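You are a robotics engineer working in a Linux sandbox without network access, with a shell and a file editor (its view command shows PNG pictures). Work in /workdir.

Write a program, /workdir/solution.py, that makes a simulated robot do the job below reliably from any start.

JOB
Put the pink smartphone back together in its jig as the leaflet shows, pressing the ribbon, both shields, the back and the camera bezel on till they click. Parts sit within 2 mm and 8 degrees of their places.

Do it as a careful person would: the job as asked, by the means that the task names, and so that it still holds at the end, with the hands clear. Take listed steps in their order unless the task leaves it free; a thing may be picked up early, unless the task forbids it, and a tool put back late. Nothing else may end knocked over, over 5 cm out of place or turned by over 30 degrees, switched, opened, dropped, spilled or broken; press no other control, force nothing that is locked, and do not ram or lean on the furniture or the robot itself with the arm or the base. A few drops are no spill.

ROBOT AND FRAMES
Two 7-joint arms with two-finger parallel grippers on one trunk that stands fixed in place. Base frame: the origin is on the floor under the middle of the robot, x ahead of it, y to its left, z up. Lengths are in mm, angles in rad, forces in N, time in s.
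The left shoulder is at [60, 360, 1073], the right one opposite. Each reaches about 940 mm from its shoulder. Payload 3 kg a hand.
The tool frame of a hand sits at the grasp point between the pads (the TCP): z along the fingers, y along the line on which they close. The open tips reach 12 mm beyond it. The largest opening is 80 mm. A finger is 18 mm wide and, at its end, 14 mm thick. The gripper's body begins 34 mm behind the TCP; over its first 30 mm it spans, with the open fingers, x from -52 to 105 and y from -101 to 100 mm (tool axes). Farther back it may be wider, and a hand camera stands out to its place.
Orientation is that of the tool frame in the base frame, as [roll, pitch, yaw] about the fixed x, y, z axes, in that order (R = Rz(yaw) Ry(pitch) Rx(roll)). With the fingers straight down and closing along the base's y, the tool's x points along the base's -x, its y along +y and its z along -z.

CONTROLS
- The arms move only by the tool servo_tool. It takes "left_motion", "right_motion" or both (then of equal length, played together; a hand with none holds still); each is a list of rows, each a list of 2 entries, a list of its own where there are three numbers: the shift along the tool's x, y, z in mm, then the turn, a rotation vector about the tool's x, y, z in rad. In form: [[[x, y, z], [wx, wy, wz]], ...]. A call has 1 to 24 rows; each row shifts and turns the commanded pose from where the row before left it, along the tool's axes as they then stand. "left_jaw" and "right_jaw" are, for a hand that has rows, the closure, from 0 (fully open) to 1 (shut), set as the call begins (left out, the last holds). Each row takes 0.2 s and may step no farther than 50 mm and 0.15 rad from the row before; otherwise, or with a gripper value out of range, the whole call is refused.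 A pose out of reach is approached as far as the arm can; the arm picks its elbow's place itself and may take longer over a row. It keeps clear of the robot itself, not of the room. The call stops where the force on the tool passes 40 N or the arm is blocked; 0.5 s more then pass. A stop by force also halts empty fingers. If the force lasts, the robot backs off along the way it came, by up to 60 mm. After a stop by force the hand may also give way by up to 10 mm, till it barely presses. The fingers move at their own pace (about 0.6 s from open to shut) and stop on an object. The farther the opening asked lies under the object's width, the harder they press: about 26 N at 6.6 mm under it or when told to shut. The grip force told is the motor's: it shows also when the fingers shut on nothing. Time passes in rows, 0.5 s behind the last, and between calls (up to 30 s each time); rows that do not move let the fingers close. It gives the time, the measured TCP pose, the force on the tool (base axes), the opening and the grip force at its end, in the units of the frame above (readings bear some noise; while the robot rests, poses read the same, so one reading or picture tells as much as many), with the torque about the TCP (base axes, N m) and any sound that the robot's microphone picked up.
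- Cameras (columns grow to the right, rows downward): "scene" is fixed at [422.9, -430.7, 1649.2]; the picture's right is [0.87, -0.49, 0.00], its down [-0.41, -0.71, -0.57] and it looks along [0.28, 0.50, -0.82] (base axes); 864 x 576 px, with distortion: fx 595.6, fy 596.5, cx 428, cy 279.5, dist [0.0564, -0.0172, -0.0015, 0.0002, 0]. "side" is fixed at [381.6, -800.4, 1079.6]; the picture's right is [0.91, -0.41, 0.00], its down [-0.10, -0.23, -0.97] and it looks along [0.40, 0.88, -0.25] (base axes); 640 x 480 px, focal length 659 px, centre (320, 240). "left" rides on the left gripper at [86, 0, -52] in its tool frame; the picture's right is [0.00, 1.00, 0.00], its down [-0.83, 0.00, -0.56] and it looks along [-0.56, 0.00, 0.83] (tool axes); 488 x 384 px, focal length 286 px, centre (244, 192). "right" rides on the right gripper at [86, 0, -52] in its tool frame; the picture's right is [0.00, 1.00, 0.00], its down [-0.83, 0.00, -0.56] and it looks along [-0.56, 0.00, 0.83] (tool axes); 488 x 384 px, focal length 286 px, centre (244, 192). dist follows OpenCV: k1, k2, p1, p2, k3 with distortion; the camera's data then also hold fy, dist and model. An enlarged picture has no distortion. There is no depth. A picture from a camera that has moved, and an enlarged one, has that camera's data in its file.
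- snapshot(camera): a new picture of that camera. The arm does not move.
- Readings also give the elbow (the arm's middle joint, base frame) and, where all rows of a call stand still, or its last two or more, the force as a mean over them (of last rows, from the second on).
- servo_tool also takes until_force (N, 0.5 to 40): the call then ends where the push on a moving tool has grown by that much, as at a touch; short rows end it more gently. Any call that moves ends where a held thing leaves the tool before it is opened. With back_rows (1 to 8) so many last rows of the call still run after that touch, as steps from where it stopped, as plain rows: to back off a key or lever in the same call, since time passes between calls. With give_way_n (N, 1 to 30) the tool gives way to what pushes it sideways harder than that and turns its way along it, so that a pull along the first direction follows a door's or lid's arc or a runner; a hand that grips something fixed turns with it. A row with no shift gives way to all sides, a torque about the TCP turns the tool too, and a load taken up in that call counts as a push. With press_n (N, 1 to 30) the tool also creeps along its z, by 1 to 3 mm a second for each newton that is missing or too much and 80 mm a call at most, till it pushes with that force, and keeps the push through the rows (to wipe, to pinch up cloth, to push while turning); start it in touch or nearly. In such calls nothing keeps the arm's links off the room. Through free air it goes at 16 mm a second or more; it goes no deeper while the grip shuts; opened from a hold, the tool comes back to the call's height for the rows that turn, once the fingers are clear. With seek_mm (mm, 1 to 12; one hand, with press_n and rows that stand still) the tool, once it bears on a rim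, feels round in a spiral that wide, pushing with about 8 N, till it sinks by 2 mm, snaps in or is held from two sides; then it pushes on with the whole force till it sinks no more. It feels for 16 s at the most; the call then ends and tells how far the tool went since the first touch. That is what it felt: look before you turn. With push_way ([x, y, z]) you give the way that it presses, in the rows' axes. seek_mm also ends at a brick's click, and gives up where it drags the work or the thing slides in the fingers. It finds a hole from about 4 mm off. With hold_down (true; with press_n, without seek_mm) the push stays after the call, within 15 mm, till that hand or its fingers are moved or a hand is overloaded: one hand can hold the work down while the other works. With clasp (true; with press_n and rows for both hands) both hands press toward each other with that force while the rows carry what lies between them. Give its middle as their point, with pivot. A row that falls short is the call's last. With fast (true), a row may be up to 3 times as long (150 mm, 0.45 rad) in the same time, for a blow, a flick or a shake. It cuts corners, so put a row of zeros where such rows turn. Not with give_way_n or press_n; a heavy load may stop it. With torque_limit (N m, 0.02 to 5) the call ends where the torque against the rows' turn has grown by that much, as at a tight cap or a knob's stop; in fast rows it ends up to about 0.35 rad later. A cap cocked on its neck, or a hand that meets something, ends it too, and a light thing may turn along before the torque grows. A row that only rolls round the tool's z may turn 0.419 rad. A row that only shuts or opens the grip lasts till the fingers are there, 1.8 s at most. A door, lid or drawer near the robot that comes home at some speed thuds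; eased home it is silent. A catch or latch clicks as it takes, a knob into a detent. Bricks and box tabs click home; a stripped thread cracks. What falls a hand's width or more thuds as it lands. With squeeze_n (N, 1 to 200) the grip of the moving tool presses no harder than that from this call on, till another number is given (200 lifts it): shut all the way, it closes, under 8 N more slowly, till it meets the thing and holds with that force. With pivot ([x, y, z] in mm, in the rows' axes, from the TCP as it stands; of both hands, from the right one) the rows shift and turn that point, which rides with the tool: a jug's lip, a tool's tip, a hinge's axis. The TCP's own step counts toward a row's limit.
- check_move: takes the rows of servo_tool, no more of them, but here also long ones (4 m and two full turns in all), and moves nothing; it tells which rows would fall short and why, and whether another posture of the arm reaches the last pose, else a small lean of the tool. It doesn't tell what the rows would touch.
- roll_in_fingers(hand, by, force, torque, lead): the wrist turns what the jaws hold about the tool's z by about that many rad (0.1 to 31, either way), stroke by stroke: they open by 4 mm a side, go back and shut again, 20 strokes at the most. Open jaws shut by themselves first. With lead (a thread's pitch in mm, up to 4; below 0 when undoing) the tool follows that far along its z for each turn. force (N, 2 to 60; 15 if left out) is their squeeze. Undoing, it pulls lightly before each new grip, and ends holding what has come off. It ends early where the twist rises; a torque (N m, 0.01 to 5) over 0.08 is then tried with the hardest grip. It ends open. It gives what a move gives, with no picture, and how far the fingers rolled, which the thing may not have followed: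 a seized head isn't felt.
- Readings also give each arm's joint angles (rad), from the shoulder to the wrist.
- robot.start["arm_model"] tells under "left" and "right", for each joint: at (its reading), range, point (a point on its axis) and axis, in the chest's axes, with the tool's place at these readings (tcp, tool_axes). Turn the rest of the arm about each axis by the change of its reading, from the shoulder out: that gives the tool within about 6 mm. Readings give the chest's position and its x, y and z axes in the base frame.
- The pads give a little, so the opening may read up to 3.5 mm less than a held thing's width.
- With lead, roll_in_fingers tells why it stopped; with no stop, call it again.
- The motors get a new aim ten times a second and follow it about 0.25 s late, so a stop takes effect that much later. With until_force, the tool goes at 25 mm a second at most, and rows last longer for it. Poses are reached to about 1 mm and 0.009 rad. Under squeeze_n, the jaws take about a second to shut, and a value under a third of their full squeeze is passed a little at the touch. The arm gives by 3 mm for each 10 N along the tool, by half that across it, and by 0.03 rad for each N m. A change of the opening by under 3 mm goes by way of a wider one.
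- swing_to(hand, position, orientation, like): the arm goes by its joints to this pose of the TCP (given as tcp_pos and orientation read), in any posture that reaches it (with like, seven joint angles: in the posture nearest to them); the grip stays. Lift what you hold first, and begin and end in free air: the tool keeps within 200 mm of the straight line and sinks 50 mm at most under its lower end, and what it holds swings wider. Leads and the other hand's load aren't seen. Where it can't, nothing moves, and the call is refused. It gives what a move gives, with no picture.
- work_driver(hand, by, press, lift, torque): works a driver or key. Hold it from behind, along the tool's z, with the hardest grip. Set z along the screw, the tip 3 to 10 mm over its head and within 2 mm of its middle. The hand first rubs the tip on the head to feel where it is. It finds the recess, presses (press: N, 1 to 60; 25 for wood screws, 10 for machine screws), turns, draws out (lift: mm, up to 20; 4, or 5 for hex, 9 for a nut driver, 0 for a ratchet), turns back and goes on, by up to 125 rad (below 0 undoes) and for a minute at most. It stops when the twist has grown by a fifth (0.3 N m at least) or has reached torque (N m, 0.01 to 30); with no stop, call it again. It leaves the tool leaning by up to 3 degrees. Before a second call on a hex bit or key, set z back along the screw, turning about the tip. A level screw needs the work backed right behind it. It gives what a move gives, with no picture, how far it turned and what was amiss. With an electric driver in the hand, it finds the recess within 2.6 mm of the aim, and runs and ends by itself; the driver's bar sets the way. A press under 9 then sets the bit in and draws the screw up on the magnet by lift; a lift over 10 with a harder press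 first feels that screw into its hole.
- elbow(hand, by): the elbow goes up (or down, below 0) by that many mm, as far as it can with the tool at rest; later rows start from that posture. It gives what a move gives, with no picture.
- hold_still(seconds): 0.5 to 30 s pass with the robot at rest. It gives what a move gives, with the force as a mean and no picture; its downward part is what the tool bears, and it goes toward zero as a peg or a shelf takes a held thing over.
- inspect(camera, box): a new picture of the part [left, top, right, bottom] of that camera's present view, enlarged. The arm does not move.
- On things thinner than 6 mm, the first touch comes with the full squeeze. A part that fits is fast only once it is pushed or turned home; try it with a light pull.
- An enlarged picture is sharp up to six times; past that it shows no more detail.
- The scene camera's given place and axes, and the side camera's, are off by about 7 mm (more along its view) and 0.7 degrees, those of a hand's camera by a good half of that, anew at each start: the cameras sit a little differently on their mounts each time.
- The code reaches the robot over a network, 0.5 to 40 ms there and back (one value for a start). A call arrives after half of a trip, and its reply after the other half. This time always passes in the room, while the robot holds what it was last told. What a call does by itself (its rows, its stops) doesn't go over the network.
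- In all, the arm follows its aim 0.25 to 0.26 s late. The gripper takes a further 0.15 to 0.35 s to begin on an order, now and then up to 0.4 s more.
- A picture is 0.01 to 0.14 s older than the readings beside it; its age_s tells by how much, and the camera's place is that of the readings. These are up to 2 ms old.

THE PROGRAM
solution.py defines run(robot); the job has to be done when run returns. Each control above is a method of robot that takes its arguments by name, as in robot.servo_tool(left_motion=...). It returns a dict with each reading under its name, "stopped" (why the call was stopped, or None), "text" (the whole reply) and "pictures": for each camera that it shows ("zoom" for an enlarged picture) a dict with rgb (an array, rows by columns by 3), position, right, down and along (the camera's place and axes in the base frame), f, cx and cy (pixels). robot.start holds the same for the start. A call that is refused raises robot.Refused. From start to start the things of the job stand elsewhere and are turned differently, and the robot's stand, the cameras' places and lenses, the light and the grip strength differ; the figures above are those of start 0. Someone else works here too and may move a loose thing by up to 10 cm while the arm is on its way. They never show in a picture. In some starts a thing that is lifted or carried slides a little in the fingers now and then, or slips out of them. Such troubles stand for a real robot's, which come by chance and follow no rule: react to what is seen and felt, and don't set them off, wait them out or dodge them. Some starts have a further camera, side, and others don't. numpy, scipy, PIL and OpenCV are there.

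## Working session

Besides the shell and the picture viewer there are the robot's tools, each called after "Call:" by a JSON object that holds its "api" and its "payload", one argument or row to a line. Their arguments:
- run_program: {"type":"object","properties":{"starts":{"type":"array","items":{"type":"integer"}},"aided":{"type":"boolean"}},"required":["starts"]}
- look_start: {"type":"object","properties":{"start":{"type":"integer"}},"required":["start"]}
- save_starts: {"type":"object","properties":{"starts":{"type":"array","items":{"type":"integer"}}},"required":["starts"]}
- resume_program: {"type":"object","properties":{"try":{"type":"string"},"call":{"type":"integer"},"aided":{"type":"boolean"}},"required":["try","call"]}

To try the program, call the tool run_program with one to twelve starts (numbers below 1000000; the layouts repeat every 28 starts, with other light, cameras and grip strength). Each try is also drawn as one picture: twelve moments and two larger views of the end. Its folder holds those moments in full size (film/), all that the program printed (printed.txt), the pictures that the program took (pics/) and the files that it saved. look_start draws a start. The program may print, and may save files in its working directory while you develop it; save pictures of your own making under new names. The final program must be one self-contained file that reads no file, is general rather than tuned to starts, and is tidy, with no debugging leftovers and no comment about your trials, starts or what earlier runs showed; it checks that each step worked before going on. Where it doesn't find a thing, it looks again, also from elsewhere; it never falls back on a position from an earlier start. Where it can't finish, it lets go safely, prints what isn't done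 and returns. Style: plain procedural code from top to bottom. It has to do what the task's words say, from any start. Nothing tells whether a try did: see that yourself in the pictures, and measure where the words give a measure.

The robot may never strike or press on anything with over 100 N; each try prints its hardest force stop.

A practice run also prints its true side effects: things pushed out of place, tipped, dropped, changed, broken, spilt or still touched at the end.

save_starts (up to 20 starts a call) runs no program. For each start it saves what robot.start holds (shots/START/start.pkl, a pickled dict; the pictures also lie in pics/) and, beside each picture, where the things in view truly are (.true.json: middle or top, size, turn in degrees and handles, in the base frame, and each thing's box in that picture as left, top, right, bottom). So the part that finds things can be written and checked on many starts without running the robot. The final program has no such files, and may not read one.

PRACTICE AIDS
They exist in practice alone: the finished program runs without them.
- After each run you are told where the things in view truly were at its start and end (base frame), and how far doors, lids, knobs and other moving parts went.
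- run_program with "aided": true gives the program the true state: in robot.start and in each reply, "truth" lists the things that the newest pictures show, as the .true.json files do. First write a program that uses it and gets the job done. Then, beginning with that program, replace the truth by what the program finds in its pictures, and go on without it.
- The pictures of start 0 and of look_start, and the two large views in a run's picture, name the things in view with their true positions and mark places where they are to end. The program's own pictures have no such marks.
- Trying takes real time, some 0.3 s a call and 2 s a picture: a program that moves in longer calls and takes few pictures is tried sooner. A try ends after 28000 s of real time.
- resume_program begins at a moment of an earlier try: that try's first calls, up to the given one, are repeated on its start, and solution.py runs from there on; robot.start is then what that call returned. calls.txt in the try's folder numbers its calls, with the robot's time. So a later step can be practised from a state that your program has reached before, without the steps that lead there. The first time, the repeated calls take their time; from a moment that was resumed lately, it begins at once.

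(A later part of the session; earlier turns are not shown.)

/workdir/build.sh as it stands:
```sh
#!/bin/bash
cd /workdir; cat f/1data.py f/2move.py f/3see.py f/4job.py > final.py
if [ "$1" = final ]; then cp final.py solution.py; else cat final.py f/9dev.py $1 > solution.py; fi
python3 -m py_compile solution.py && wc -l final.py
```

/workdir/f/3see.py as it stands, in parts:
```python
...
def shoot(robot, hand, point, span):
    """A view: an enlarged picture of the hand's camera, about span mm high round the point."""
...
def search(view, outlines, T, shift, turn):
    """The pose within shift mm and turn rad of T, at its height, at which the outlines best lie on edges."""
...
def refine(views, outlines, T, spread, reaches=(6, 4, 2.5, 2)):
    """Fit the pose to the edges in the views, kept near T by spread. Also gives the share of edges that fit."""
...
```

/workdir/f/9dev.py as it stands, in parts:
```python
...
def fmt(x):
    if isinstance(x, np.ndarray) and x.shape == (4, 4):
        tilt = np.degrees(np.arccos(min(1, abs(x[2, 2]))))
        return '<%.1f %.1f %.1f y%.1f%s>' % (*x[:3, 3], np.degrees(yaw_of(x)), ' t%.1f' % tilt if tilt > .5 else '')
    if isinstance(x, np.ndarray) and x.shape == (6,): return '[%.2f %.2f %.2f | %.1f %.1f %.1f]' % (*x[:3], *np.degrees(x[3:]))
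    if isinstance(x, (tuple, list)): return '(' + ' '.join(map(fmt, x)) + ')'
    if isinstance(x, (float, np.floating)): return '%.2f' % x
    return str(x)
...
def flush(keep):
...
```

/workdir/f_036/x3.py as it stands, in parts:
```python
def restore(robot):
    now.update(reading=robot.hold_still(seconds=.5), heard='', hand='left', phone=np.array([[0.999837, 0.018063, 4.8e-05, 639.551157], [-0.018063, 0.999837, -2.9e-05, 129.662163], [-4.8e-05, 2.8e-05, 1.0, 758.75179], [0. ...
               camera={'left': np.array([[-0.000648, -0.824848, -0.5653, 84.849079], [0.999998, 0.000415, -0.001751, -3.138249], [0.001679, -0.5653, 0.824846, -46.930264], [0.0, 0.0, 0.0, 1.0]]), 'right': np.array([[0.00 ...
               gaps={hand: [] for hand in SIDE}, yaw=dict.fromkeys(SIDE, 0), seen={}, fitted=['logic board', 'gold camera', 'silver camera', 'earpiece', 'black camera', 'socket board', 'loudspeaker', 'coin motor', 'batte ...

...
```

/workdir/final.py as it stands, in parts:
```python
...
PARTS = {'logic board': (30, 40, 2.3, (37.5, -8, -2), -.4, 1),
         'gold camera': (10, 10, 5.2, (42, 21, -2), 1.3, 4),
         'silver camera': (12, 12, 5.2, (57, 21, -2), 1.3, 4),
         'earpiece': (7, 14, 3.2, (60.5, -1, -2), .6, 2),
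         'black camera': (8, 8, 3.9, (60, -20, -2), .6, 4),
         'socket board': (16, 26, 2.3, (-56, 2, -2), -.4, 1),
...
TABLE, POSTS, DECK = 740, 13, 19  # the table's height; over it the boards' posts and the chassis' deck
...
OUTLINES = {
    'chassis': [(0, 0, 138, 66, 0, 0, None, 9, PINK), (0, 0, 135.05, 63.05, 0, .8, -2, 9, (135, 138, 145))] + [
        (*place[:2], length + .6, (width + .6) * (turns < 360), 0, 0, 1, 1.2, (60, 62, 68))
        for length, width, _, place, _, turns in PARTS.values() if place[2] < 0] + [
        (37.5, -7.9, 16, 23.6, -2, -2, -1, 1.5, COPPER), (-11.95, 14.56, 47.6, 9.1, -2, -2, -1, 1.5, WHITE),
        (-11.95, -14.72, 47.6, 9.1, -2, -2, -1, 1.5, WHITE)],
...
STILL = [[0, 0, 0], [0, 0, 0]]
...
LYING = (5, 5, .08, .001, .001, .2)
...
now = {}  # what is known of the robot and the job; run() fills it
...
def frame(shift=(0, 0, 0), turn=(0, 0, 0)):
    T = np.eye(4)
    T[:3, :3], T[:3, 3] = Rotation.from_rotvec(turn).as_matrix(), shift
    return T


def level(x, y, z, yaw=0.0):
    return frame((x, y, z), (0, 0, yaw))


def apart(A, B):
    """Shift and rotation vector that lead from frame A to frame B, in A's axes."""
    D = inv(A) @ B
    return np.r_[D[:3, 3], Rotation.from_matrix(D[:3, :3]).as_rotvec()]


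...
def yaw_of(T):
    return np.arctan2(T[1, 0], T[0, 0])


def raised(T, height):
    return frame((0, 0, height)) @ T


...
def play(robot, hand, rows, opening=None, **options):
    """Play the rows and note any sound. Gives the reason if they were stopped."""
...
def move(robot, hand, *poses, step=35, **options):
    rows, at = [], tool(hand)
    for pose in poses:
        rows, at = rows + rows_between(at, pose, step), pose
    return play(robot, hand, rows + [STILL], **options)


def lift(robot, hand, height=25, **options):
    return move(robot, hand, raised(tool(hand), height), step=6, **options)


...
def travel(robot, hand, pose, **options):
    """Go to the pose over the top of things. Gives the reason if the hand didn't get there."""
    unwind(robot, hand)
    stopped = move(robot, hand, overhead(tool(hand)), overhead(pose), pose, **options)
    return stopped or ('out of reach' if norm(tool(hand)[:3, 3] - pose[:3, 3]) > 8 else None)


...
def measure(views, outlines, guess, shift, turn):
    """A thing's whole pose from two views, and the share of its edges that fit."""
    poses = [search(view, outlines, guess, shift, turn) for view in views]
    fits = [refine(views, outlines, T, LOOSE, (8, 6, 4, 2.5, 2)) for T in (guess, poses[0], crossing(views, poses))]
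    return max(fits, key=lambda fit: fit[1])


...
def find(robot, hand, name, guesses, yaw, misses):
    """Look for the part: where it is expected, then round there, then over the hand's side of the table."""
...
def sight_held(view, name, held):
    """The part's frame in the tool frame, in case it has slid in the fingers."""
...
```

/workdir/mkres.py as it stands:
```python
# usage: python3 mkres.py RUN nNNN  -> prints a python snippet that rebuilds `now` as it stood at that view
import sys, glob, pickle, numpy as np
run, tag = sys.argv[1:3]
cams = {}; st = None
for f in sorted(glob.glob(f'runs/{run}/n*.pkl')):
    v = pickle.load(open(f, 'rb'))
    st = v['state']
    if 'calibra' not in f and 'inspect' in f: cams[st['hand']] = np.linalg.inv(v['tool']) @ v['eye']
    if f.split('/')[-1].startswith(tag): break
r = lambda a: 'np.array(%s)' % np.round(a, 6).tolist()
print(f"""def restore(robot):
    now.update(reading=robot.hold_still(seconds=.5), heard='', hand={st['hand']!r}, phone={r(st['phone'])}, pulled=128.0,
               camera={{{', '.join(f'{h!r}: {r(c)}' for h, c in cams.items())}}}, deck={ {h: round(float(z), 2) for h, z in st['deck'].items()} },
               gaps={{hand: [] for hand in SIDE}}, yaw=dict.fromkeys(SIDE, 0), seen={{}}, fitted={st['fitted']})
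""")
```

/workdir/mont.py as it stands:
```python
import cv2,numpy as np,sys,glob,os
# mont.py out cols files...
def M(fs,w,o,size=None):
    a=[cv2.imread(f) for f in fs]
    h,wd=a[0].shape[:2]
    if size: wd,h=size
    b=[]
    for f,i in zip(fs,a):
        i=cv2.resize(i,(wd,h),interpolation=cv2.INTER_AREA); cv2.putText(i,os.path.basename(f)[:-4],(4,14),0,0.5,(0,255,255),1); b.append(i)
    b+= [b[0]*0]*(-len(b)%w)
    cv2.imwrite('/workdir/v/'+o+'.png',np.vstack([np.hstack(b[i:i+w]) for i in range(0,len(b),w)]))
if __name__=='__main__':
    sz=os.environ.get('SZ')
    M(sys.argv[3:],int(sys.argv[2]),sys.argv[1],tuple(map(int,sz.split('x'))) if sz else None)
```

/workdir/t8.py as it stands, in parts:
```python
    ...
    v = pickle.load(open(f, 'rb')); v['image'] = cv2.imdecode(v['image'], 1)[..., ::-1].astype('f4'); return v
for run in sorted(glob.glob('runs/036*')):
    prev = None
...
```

```bash
cd /workdir && grep -A7 "snap, pop" runs/044_start13/log.txt | cut -c1-150; grep -B6 -A3 "upper :\|left the tool" runs/044_start13/log.txt | grep -v "measure\|recog" | cut -c1-150 | tail -7; echo; sed -n '/== loud/,/== coin/p' runs/044_start10/log.txt | grep -v "measure\|sight_phone\|settle" | cut -c1-150 | head -14; echo; sed -n '/== socket/,/== loud/p' runs/044_start23/log.txt | grep -v "measure\|sight_phone\|settle" | cut -c1-150 | head -12; echo; sed -n '/== coin/,/== batt/p' runs/044_start16/log.txt | grep  "grasp\|!\|held\|inspect" | cut -c1-150 | head; grep -c WRIST runs/044*/log.txt | tr '\n' ' '; grep "== gold" runs/044_start16/log.txt; ls runs/044_start16/*logicb*.pkl | tail -1
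```

```text
 848 c641 ... ! snap, pop  <691.8 0.5 777.5 y0.2> w 0.10 F (-0.50 -0.50 2.50) 3
 850 c642 .. press True
 850 c642 . seat True
 850 c642  fit None
 855 c645 . ! snap  <641.4 -21.7 775.8 y0.2> w 0.10 F (-1.40 1.40 4.30) 4
 857 c646  press True
 865 c650 .. sight_phone n148 [0.41 -0.38 -0.11 | 0.0 -0.0 0.1] 0.98
 865 c650 . find_phone right <641.6 -21.2 758.9 y0.3> 126.73
 680 c527  == upper shield
 685 c532 .. examine (<754.2 -160.2 753.0 y-8.4> 44 1.00)
 688 c534 .. settle 1 [-0.28 -0.18 0.14 | -0.0 0.2 0.1] 
 693 c537 . grasp [-0.09 0.06 0.17 | 0.0 0.3 0.1] w 43.80 12.00 0.96
 696 c538 ... !  stopped in row 7 (right hand): the held thing left the tool; the commanded pose is now the <686.1 -77.9 796.1 y0.1 t14.5> w 40.70 F (
 696 c538 . deliver False

 343 c255  == loudspeaker
 349 c257 ... recognise n071 (<837.2 243.4 752.9 y175.4> 1.00) None
 350 c260 .. examine (<837.1 243.5 753.0 y-4.6> 14 0.81)
 360 c267 . grasp [0.22 -0.18 0.43 | 0.0 -0.2 -0.0] w 13.50 8.40 0.98
 366 c271 .. sight_held n075  at [-1.86 1.28 6.73 | 0.0 -0.3 0.2] 0.56
 374 c279 .. sight_held n076  at [0.24 -0.04 2.97 | -0.2 0.2 0.2] 0.68
 377 c281 . deliver True
 381 c285 .. inspect_place None
 381 c285 . seat False
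 385 c287 ... recognise n079 (<585.6 -39.9 759.7 y-0.2> 0.86) None
 387 c290 .. examine (<585.7 -39.9 758.1 y-0.2> 14 0.63)
 390 c292 .. !  stopped in row 4 (left hand): the force on the tool changed by as much as was asked; the c <588.1 -39.3 774.1 y-0.2 t14.2> w 22.10 F (
 395 c295 . grasp [0.06 -0.11 -1.61 | -0.0 -0.3 -0.0] w 13.40 8.00 0.60
 398 c299 .. sight_held n083  at [-0.86 0.12 6.33 | 0.0 0.0 -0.1] 0.52

 314 c227  == socket board
 319 c229 ... recognise n066 (<784.9 306.4 752.9 y-20.2> 0.98) None
 322 c232 .. examine (<784.9 306.5 752.7 y-20.2> 26 0.95)
 334 c237 . grasp False w 35.80 0.00 0.95
 336 c239 ... recognise n068 (<784.9 306.4 753.0 y-20.4> 0.98) None
 338 c242 .. examine (<785.5 306.3 752.7 y-20.4> 26 0.93)
 347 c248 . grasp [-0.82 0.01 -0.51 | 0.0 0.3 0.0] w 25.80 5.30 0.88
 352 c252 .. sight_held n072 (SLID [0.95 -0.00 -0.19 | 0.0 -0.8 0.0]) at [0.98 0.92 8.00 | -0.1 -0.9 0.3] 0.87
 360 c260 .. sight_held n073  at [0.12 -0.12 3.48 | 0.1 0.2 -0.2] 0.92
 364 c262 . deliver True
 367 c266 .. inspect_place [0.23 0.08 0.20 | 0.0 0.1 -0.3]
 367 c266 . seat True

 400 c292 . grasp [-0.70 0.18 -0.55 | 0.0 0.4 -0.0] w 8.20 24.10 1.00
 405 c296 .. sight_held n084  at [0.00 -0.33 7.83 | 0.1 -0.0 0.1] 0.94
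 421 c311 ... !  stopped in row 2 (left hand): the held thing left the tool; the commanded pose is now the  <587.6 51.4 774.6 y0.2 t14.8> w 7.90 F (0.
 421 c311 .. settle 15 [-0.60 -0.44 -0.02 | 0.0 -0.1 0.0] stopped in row 2 (left hand): the held thing left the tool; the commanded pose is now the me
 427 c316 .. inspect_place [0.15 0.13 -0.08 | -1.2 0.4 0.0]
runs/044_start10/log.txt:0 runs/044_start11/log.txt:0 runs/044_start13/log.txt:0 runs/044_start15/log.txt:0 runs/044_start16/log.txt:0 runs/044_start17/log.txt:0 runs/044_start19/log.txt:0 runs/044_start2/log.txt:0 runs/044_start21/log.txt:0 runs/044_start23/log.txt:0 runs/044_start3/log.txt:0 runs/044_start4/log.txt:0  131 c79  == gold camera
runs/044_start16/n026_logicb_inspect.pkl
```

```bash
cd /workdir && python3 mkres.py 044_start16 n026 > f/r16.py && cat > f/xb.py <<'EOF'
def run(robot):
    restore(robot); h = 'left'; name = 'gold camera'; now['fitted'] = ['logic board']
    guess = level(741, 267, 753); spot_ = level(650, 130, now['deck'][h] - DECK)
    gf = lambda: '%.1f/%.0f' % (now['reading'][h + '_grip_width'], now['reading'][h + '_grasp_force'])
    for k, (under, sq, relax, gap) in enumerate([(2.5, 10, None, 4), (2.5, 10, 2, 4), (1.2, 10, None, 4), (2.5, 5, None, 4), (9.9, 5, None, 4), (2.5, 10, None, 10)] * 2):
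        T, grip, across = find(robot, h, name, [guess], 0, 0)
        pose = T @ grip
        move(robot, h, raised(pose, 2), step=5, until_force=3); move(robot, h, raised(pose, -.3), step=1, until_force=2)
        out = []
        play(robot, h, [STILL] * 7, opening=across - under, squeeze_n=sq); out.append(gf())
        view = shoot(robot, h, T[:3, 3], 22); held = inv(grip); held[[0, 2], 3] = (inv(view['tool']) @ T)[[0, 2], 3]
        lift(robot, h, 22); out.append(gf())
        goal = raised(spot_, 2.8)
        travel(robot, h, raised(goal, 8) @ inv(held)); move(robot, h, goal @ inv(held), step=2); out.append(gf())
        if relax: play(robot, h, [STILL] * 3, opening=across - under, squeeze_n=relax); out.append(gf())
        view = shoot(robot, h, goal[:3, 3], 45); held = sight_held(view, name, held); P, _ = refine([view], OUTLINES[name], view['tool'] @ held, (.7, .3, .05, .002, .01, .02))
        play(robot, h, [STILL] * 4, opening=across + gap)
        view = shoot(robot, h, goal[:3, 3], 45); G = level(*P[:2, 3], spot_[2, 3], yaw_of(P))
        Q, s = refine([view], OUTLINES[name], search(view, OUTLINES[name], G, 3, .2), LYING)
        print(under, sq, relax, gap, ' '.join(out), 'z %.1f' % (P[2, 3] - spot_[2, 3]), fmt(apart(G, Q)), '%.2f' % s)
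        lift(robot, h); guess = Q
    flush(0)
EOF
cat f/r16.py f/xb.py > f/x3.py; ./build.sh f/x3.py; SZ=366x288 python3 mont.py a 4 runs/044_start10/n07[3-9]*.jpg runs/044_start16/n085*.jpg
```

```text
945 final.py
```

Call:
{"api": "resume_program", "payload": {
  "try": "044_start16",
  "call": 79
}}

```text
start 16: the program ran to its end; ended at 369 s after 195 calls; force stops 0; side effects: pr jig was pushed out of place; picture: runs/045_start16/film.png
truly, at the start (base frame, mm): blue logic board middle [804.0, 318.0, 754.0], turned -91.0 degrees; green socket board middle [803.0, 254.0, 754.0], turned -91.0 degrees; loudspeaker module middle [802.0, 200.0, 755.0], turned -91.0 degrees; large silver camera middle [742.0, 325.0, 756.0], turned -91.0 degrees; gold wide camera middle [741.0, 267.0, 756.0], turned -91.0 degrees; small black camera middle [740.0, 209.0, 755.0], turned -91.0 degrees; red earpiece middle [686.0, 326.0, 755.0], turned -91.0 degrees; coin motor middle [685.0, 268.0, 755.0], turned -91.0 degrees; silver flat battery middle [854.0, -214.0, 755.0], turned -113.0 degrees; orange ribbon strip middle [811.0, -279.0, 753.0], turned -113.0 degrees; steel upper shield middle [767.0, -178.0, 755.0], turned -113.0 degrees; black lower shield middle [704.0, -220.0, 755.0], turned -113.0 degrees; pink back shell middle [747.0, -343.0, 756.0], turned -113.0 degrees; camera bezel middle [684.0, 210.0, 754.0], turned -91.0 degrees; white sorting board middle [741.0, 267.0, 746.0], turned -91.0 degrees; teal sorting board middle [770.0, -264.0, 748.0], turned -113.0 degrees
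truly, at the end (base frame, mm): blue logic board middle [679.0, 21.0, 758.0], turned -90.0 degrees; green socket board middle [803.0, 254.0, 754.0], turned -91.0 degrees; loudspeaker module middle [802.0, 200.0, 755.0], turned -91.0 degrees; large silver camera middle [742.0, 325.0, 756.0], turned -91.0 degrees; gold wide camera middle [650.0, 129.0, 743.0], turned -91.0 degrees; small black camera middle [740.0, 209.0, 755.0], turned -91.0 degrees; red earpiece middle [686.0, 326.0, 755.0], turned -91.0 degrees; coin motor middle [685.0, 268.0, 755.0], turned -91.0 degrees; silver flat battery middle [854.0, -214.0, 755.0], turned -113.0 degrees; orange ribbon strip middle [811.0, -279.0, 753.0], turned -113.0 degrees; steel upper shield middle [767.0, -178.0, 755.0], turned -113.0 degrees; black lower shield middle [704.0, -220.0, 755.0], turned -113.0 degrees; pink back shell middle [747.0, -343.0, 756.0], turned -113.0 degrees; camera bezel middle [684.0, 210.0, 754.0], turned -91.0 degrees; pink phone chassis middle [641.0, 29.0, 757.0], turned -90.0 degrees; aluminium phone jig middle [641.0, 29.0, 749.0], turned -90.0 degrees
2.5 10 None 4 9.1/24 9.1/25 9.1/24 z 2.2 [-0.07 -0.04 -0.00 | -0.0 -0.0 -0.1] 0.83
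2.5 10 2 4 9.7/6 9.7/7 9.7/7 9.8/5 z 2.8 [0.05 -0.07 -0.01 | -0.0 -0.0 0.9] 0.80
1.2 10 None 4 9.6/6 9.6/6 9.6/6 z 2.9 [0.15 0.21 -0.01 | -0.0 -0.0 1.0] 0.78
2.5 5 None 4 9.5/6 9.5/7 9.5/7 z 2.5 [0.02 -0.24 -0.01 | 0.0 -0.0 -2.1] 0.82
9.9 5 None 4 9.9/0 9.6/6 9.6/6 z 1.6 [-0.45 0.03 -0.01 | -0.0 -0.0 2.2] 0.78
2.5 10 None 10 8.8/24 8.8/24 8.8/24 z 0.1 [-0.16 0.21 -0.01 | 0.0 -0.0 2.1] 0.81
2.5 10 None 4 9.5/7 9.5/7 9.5/7 z 1.9 [0.54 0.01 -0.00 | 0.0 -0.0 -1.6] 0.77
2.5 10 2 4 9.3/23 9.3/23 9.3/24 9.3/24 z 2.8 [0.20 0.00 -0.00 | 0.0 -0.0 -1.2] 0.73
1.2 10 None 4 9.9/6 9.9/6 9.9/7 z 2.2 [-0.30 0.04 -0.01 | 0.0 -0.0 -1.3] 0.75
2.5 5 None 4 9.4/8 9.4/8 9.4/8 z 3.3 [-0.34 -0.01 -0.01 | 0.0 -0.0 -1.6] 0.78
9.9 5 None 4 9.5/5 9.5/6 9.5/6 z 2.5 [-0.55 0.05 -0.01 | 0.0 -0.0 -2.4] 0.82
2.5 10 None 10 9.6/10 9.6/10 9.6/9 z 3.0 [-0.29 0.02 -0.01 | 0.0 -0.0 1.1] 0.79
```

View /workdir/v/a.png

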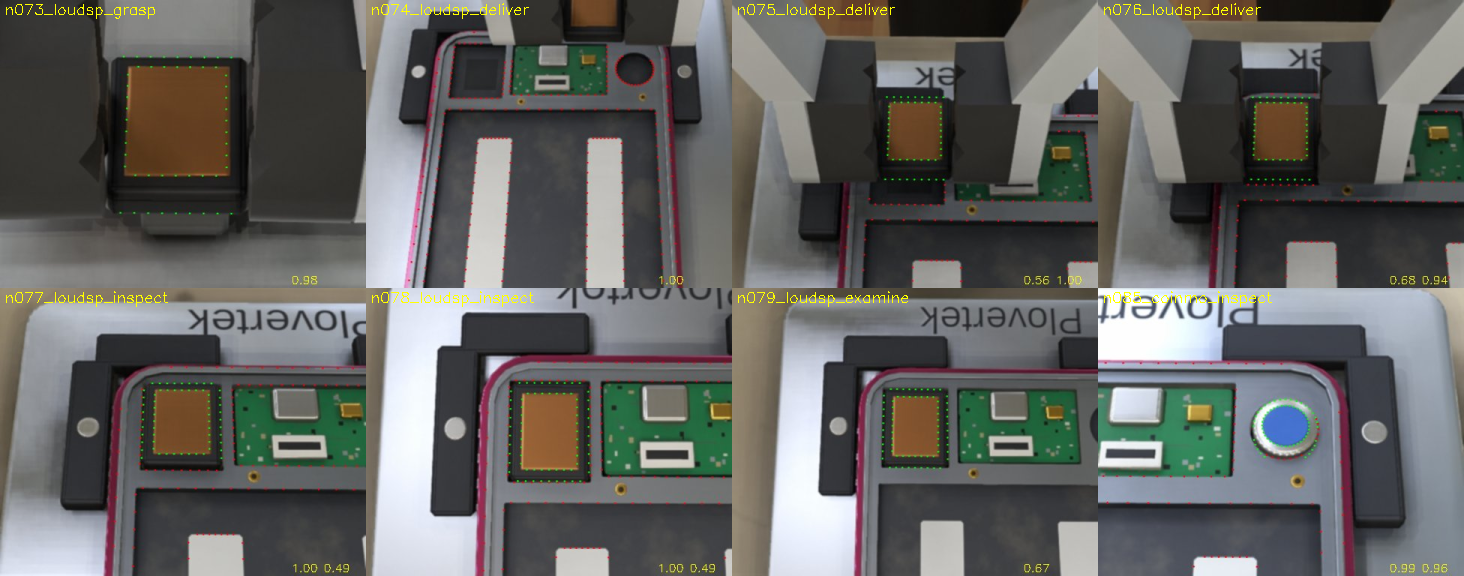

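```bash
cd /workdir && cat > t9.py <<'EOF'
import glob, pickle, sys, collections
from final import *
np.set_printoptions(precision=2, suppress=True, linewidth=200)
def load(f):
    v = pickle.load(open(f, 'rb')); v['image'] = cv2.imdecode(v['image'], 1)[..., ::-1].astype('f4'); return v
R = collections.defaultdict(list)
for run in sorted(glob.glob('runs/036*') + glob.glob('runs/044*')):
    fs = sorted(glob.glob(run + '/n*_inspect.pkl'))
    for name in ('gold camera', 'black camera', 'loudspeaker', 'earpiece'):
        g = [f for f in fs if name.replace(' ', '')[:6] in f]
        for a, b in zip(g[::2], g[1::2]):
            vs = [load(b), load(a)]
            if name not in vs[0]['fits']: continue
            phone = vs[0]['fits']['chassis'][2]
            views = [dict(v, screens=v['fits'][name][0], eye=v['fits'][name][1]) for v in vs]; P = phone @ frame(PARTS[name][3])
            out = []
            for o in (OUTLINES[name], OUTLINES[name][1:]):
                T, s = measure(views, o, P, 4, .2); e = apart(P, T); out += [*e[:3], np.degrees(np.hypot(e[3], e[4])), s]
            R[name].append((a[5:-19], np.array(out)))
for n, rs in R.items():
    A = np.array([r[1] for r in rs]); ok = (abs(A[:, 2]) < .6); print(n, len(A), '\n   min', A[ok].min(0), '\n   max', A[ok].max(0))
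    for t, r in rs:
        if abs(r[2]) > .6 or r[4] < .66 or r[9] < .7 or abs(r[7]) > .5: print('     ', t, r)
EOF
python3 t9.py
```

```text
gold camera 18 
   min [-0.27  0.09 -0.04  0.47  0.59 -0.23 -1.13  0.12  0.12  0.64] 
   max [ 0.32  0.57  0.19  7.43  0.93  0.43  0.33  0.32 17.19  0.99]
      044_start15/n038 [ 0.08  0.53 -0.04  3.81  0.59  0.43 -1.13  0.32 17.19  0.64]
      044_start16/n033 [ 0.14  1.32  1.13 14.7   0.78  0.2   1.12  1.13 12.45  0.86]
      044_start3/n033 [ 0.34 -2.03  1.26 14.9   0.89  0.37 -2.04  1.29 14.91  0.97]
black camera 16 
   min [-0.39 -0.48  0.    0.5   0.69 -0.37 -0.17 -0.02  0.17  0.9 ] 
   max [ 0.09  0.68  0.31 11.16  0.82  0.28  0.29  0.14  4.24  1.  ]
loudspeaker 17 
   min [-0.33 -0.33  0.03  0.21  0.49 -0.32 -0.4   0.21  0.36  0.84] 
   max [0.35 0.46 0.43 4.54 0.97 0.27 0.22 0.33 1.29 0.98]
      036_start1/n077 [ 0.07  0.46  0.43  4.54  0.63 -0.04  0.13  0.33  1.09  0.89]
      036_start14/n080 [ 0.26 -0.05  0.28  0.36  0.6   0.19  0.02  0.24  0.95  0.95]
      044_start10/n077 [ 0.15 -0.01  0.21  0.66  0.49  0.06 -0.01  0.26  0.81  0.88]
      044_start13/n080 [-0.07  0.37  0.13  2.26  0.63 -0.08  0.09  0.29  1.    0.86]
      044_start2/n078 [-0.01  0.18  0.25  1.48  0.6  -0.03  0.1   0.3   0.83  0.91]
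      044_start21/n078 [ 0.16 -0.06  0.27  0.68  0.5   0.05 -0.04  0.27  0.94  0.86]
earpiece 18 
   min [-0.42 -0.56 -0.15  0.48  0.75 -0.43 -0.27  0.11  1.47  0.92] 
   max [0.25 0.35 0.34 7.29 0.9  0.15 0.3  0.22 3.86 1.  ]
      044_start17/n053 [ 0.75 -0.19  0.75  5.59  0.74 -0.58 -0.    0.51  8.97  0.77]
      044_start17/n055 [ 0.63 -0.33 -1.36 18.98  0.57  2.02 -1.51  7.98 10.19  0.81]
      044_start3/n054 [-0.81  1.42  2.27  2.31  0.96 -1.11  1.44  2.16  2.97  1.  ]
```

```bash
cd /workdir && cat build.sh && wc -l f/*.py && cat f/1data.py f/2move.py
```

```text
#!/bin/bash
cd /workdir; cat f/1data.py f/2move.py f/3see.py f/4job.py > final.py
if [ "$1" = final ]; then cp final.py solution.py; else cat final.py f/9dev.py $1 > solution.py; fi
python3 -m py_compile solution.py && wc -l final.py
   64 f/1data.py
  143 f/2move.py
  237 f/3see.py
  501 f/4job.py
   95 f/9dev.py
    5 f/r14.py
    5 f/r16.py
   20 f/x1.py
   21 f/x2.py
   27 f/x3.py
   20 f/xa.py
   22 f/xb.py
 1160 total
import cv2
import numpy as np
from numpy.linalg import inv, norm
from scipy.optimize import least_squares
from scipy.spatial.transform import Rotation

# ---------------------------------------------------------------- the kit
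# A thing's frame has its origin in the middle of its underside (the chassis: of its deck), x towards
# the phone's top and z up.
# Each part, in the leaflet's order: length, width, height, its place in the chassis' frame, the
# height of the fingertips over its underside, and in how many turns it looks the same.
PARTS = {'logic board': (30, 40, 2.3, (37.5, -8, -2), -.4, 1),
         'gold camera': (10, 10, 5.2, (42, 21, -2), 1.3, 4),
         'silver camera': (12, 12, 5.2, (57, 21, -2), 1.3, 4),
         'earpiece': (7, 14, 3.2, (60.5, -1, -2), .6, 2),
         'black camera': (8, 8, 3.9, (60, -20, -2), .6, 4),
         'socket board': (16, 26, 2.3, (-56, 2, -2), -.4, 1),
         'loudspeaker': (17, 14, 3.7, (-55.5, -20.5, -2), .8, 2),
         'coin motor': (10, 10, 3.4, (-56, 23, -2), .6, 360),
         'battery': (62, 56, 3.6, (-12, 0, -2), .6, 1),
         'ribbon': (85, 10, .6, (-12.5, 0, 2.3), -1, 2),
         'lower shield': (20, 60, 3, (-56, 0, 0), .2, 1),
         'upper shield': (45, 44, 3, (43.4, -8, 0), .2, 1),
         'back': (138, 66, 5, (0, 0, 0), .5, 1),
         'bezel': (31, 17, 2.7, (49.9, 21.1, 3.8), .3, 2)}
CLICKING = ('ribbon', 'lower shield', 'upper shield', 'back', 'bezel')
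TABLE, POSTS, DECK = 740, 13, 19  # the table's height; over it the boards' posts and the chassis' deck

# Outlines from above: x, y, length, width (0: a circle), z of the foot, z of the top, contrast,
# corner radius, colour. Contrast is 1 where the inside is darker, -1 where it is lighter, -2 where
# it is less pink, 0 where it may be either, and None where the edge isn't used for measuring.
BLACK, DARK, STEEL, WHITE = (18, 18, 22), (50, 50, 55), (160, 160, 162), (215, 215, 215)
GOLD, COPPER, RED, PINK, TEAL = (190, 145, 45), (190, 112, 58), (175, 50, 45), (190, 45, 100), (50, 145, 145)
OUTLINES = {
    'chassis': [(0, 0, 138, 66, 0, 0, None, 9, PINK), (0, 0, 135.05, 63.05, 0, .8, -2, 9, (135, 138, 145))] + [
        (*place[:2], length + .6, (width + .6) * (turns < 360), 0, 0, 1, 1.2, (60, 62, 68))
        for length, width, _, place, _, turns in PARTS.values() if place[2] < 0] + [
        (37.5, -7.9, 16, 23.6, -2, -2, -1, 1.5, COPPER), (-11.95, 14.56, 47.6, 9.1, -2, -2, -1, 1.5, WHITE),
        (-11.95, -14.72, 47.6, 9.1, -2, -2, -1, 1.5, WHITE)],
    'logic board': [(0, 0, 30, 40, .3, 1.1, 0, 1.5, (40, 78, 145)), (-11.05, 8, 4.5, 9.5, 2.15, 2.15, -1, .6, WHITE),
                    (-11.05, 8, 1.5, 7.45, 2.3, 2.3, 1, .4, DARK), (5, -8, 15.7, 19.7, 2.15, 2.25, 0, 1, STEEL),
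                    (7, 11, 11, 11, 1.55, 1.8, 0, 1, DARK), (-9.6, -10, 6.8, 11.7, 1.95, 1.95, 0, 1, COPPER)],
    'socket board': [(0, 0, 15.9, 25.9, .1, 1.05, 0, 1.2, (50, 135, 80)), (4.5, -2, 4.45, 9.45, 2.15, 2.15, -1, .6, WHITE),
                     (4.5, -2, 1.5, 7.45, 2.3, 2.3, 1, .4, DARK), (-3, 8, 2.7, 3.7, 1.95, 1.95, 0, .7, GOLD),
                     (-4.5, -2, 7, 8.5, 2.3, 2.3, None, 1, STEEL)],
    'loudspeaker': [(0, 0, 16.8, 13.8, .45, 2.95, 1, 1.5, DARK), (0, 0, 12.95, 9.7, 3.7, 3.7, -1, 1, COPPER)],
    'silver camera': [(0, 0, 11.8, 11.8, .8, 3.7, 0, 1.2, STEEL), (0, 0, 9.47, 0, 4.4, 5.2, 1, 0, DARK),
                      (0, 0, 6.55, 0, 5.15, 5.15, 1, 0, BLACK)],
    'gold camera': [(0, 0, 9.8, 9.8, .8, 3.7, 0, 1.2, GOLD), (0, 0, 7.48, 0, 4.4, 5.2, 1, 0, DARK),
                    (0, 0, 5.16, 0, 5.15, 5.15, 1, 0, BLACK)],
    'black camera': [(0, 0, 7.8, 7.8, .2, 2.5, 1, 1.2, DARK), (0, 0, 3.83, 0, 3.87, 3.87, 1, 0, DARK)],
    'earpiece': [(0, 0, 6.8, 13.8, .4, 2.5, 0, 1.2, RED), (0, 0, 4.15, 10.5, 3.2, 3.2, 0, .8, (150, 140, 135))],
    'coin motor': [(0, 0, 9.8, 0, .2, 3.1, 0, 0, STEEL), (0, 0, 7.17, 0, 3.35, 3.35, 0, 0, (65, 105, 185))],
    'bezel': [(0, 0, 30, 16, 2.66, 2.66, 1, 4.6, BLACK), (7.3, 0, 9.1, 0, 2.72, 2.72, -1, 0, DARK),
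              (-7.3, 0, 9.1, 0, 2.72, 2.72, -1, 0, DARK)],
    'battery': [(0, 0, 62, 56, 3.3, 3.4, 0, 2, (180, 180, 182)), (27.8, 0, 6.4, 56, 3.6, 3.6, None, 0, GOLD),
                (-21.2, -11.55, 8.75, 23.05, 3.62, 3.62, -1, 1, STEEL)],
    'ribbon': [(0, 0, 85, 10, .6, .6, 0, 9, COPPER), (39, 0, 6.9, 9.9, -.4, -.4, 0, 1, STEEL),
               (-39, 0, 6.9, 9.9, -.4, -.4, 0, 1, STEEL)],
    'upper shield': [(0, 0, 44.9, 44, 2.85, 2.95, 0, 6.5, STEEL), (-7, 0, 22, 34, 3, 3, 1, 1, DARK),
                     (17.05, 7, 3, 12, 3, 3, 0, .6, RED)],
    'lower shield': [(0, 0, 20, 60, 2.7, 3, 0, 6, (40, 42, 46)), (0, -20.5, 12, 10, 3.3, 3.3, -1, 1, STEEL),
                     (-6, 7.7, 3.05, 32, 3.25, 3.25, -1, 1.4, GOLD), (0, 22.2, 10, 3, 3.25, 3.25, None, 0, GOLD)],
    'back': [(0, 0, 138, 66, 4.2, 5, 0, 11, PINK), (49.9, 21.1, 28.2, 14.2, 4.8, 4.8, 0, 3.5, (70, 95, 95))]}
# The hand camera's frame in the tool frame, as built.
MOUNT = np.array([[0, -.8271, -.562, 86.3], [1, 0, 0, 0], [0, -.562, .8271, -51.9], [0, 0, 0, 1]])
STILL = [[0, 0, 0], [0, 0, 0]]
SIDE = {'left': 1, 'right': -1}

# How far a fit may go from its guess: mm along x, y, z and rad about them.
LYING = (5, 5, .08, .001, .001, .2)
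LOOSE = (5, 5, 3, .2, .2, .2)
STEADY = (.3, .3, .08, .001, .001, .003)

now = {}  # what is known of the robot and the job; run() fills it


# ---------------------------------------------------------------- frames
def frame(shift=(0, 0, 0), turn=(0, 0, 0)):
    T = np.eye(4)
    T[:3, :3], T[:3, 3] = Rotation.from_rotvec(turn).as_matrix(), shift
    return T


def level(x, y, z, yaw=0.0):
    return frame((x, y, z), (0, 0, yaw))


def apart(A, B):
    """Shift and rotation vector that lead from frame A to frame B, in A's axes."""
    D = inv(A) @ B
    return np.r_[D[:3, 3], Rotation.from_matrix(D[:3, :3]).as_rotvec()]


def carry(T, points):
    return np.asarray(points, float) @ T[:3, :3].T + T[:3, 3]


def yaw_of(T):
    return np.arctan2(T[1, 0], T[0, 0])


def raised(T, height):
    return frame((0, 0, height)) @ T


def leaning(lean):
    """Tool frame with the fingers down, leaning along +x, and the camera on that side."""
    return frame(turn=(0, -lean, 0)) @ np.diag([1., -1, -1, 1])


def fingertips(lean):
    """The tool frame when the fingers' lowest edge is at the origin."""
    return leaning(lean) @ frame((9, 0, -12))


# ---------------------------------------------------------------- moving
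def tool(hand):
    T, reading = np.eye(4), now['reading']
    T[:3, :3] = Rotation.from_euler('xyz', reading[hand + '_orientation']).as_matrix()
    T[:3, 3] = reading[hand + '_tcp_pos']
    return T


def rows_between(A, B, step, turn=.12):
    d = apart(A, B)
    count = max(1, int(np.ceil(max(norm(d[:3]) / step, norm(d[3:]) / turn))))
    return [[Rotation.from_rotvec(-d[3:] * i / count).apply(d[:3] / count).tolist(), (d[3:] / count).tolist()]
            for i in range(count)]


def play(robot, hand, rows, opening=None, **options):
    """Play the rows and note any sound. Gives the reason if they were stopped."""
    if opening is not None:
        options[hand + '_jaw'] = float(np.clip(1 - opening / 80, 0, 1))
    for i in range(0, len(rows), 24):
        reply = now['reading'] = robot.servo_tool(**{hand + '_motion': rows[i:i + 24]}, **options)
        now['heard'] += str(reply.get('heard') or '')
        if reply['stopped']:
            return reply['stopped']


def move(robot, hand, *poses, step=35, **options):
    rows, at = [], tool(hand)
    for pose in poses:
        rows, at = rows + rows_between(at, pose, step), pose
    return play(robot, hand, rows + [STILL], **options)


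def lift(robot, hand, height=25, **options):
    return move(robot, hand, raised(tool(hand), height), step=6, **options)


def overhead(T):
    """The tool frame, raised if need be to where the fingers clear all that is on the table."""
    return raised(T, max(0, TABLE + DECK + 33 - T[2, 3]))


def travel(robot, hand, pose, **options):
    """Go to the pose over the top of things. Gives the reason if the hand didn't get there."""
    unwind(robot, hand)
    stopped = move(robot, hand, overhead(tool(hand)), overhead(pose), pose, **options)
    return stopped or ('out of reach' if norm(tool(hand)[:3, 3] - pose[:3, 3]) > 8 else None)


def reachable(robot, hand, *poses):
    unwind(robot, hand)
    rows = [rows_between(A, B, 1e4, 10)[0] for A, B in zip((tool(hand), *poses), poses)]
    return 'every row is in reach' in robot.check_move(**{hand + '_motion': rows})['text']


def settle(robot, hand, goal, held, reach, within):
    """Bring the frame held, fixed in the hand, to the goal, so that points out to reach (x, y) are within so many mm."""
    for attempt in range(25):
        e = apart(tool(hand) @ held, goal)
        miss = max(abs(e[:2]) + abs(e[5]) * np.array(reach[::-1]))
        if miss < within + .008 * attempt and abs(e[2]) < .6 and max(abs(e[3:])) < .012:
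            return None
        e[:3] *= np.where(abs(e[:3]) > 1.2, .9, .6)
        e[3:] *= abs(e[3:]) > .0052
        pose = tool(hand) @ held @ frame(e[:3], e[3:]) @ inv(held)
        # The joints stick on small steps; a hop frees them.
        hop = [raised(pose, 1.5)] if attempt % 2 and within < .5 else []
        stopped = move(robot, hand, *hop, pose, step=2)
        if stopped:
            return stopped


def downward(hand):
    return (-tool(hand)[2, :3]).tolist()


def park(robot, hand):
    """Put the hand high at its own side, wrist turned so that its camera is on the far side."""
    pose = level(480, 340 * SIDE[hand], 1000) @ leaning(.3)
    if tool(hand)[2, 3] < 880:
        move(robot, hand, overhead(tool(hand)), level(*tool(hand)[:2, 3] - (40, 0), 900) @ leaning(.3))
    now['reading'] = robot.swing_to(hand=hand, position=pose[:3, 3].tolist(), like=[0, -.3, 0, 2.6, 0, .5, -3.14],
                                    orientation=Rotation.from_matrix(pose[:3, :3]).as_euler('xyz').tolist())


def unwind(robot, hand):
    """Return to the usual posture if the wrist has turned over."""
    if abs(now['reading'][hand + '_joint angles'][4]) > 2.5:
        park(robot, hand)
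```

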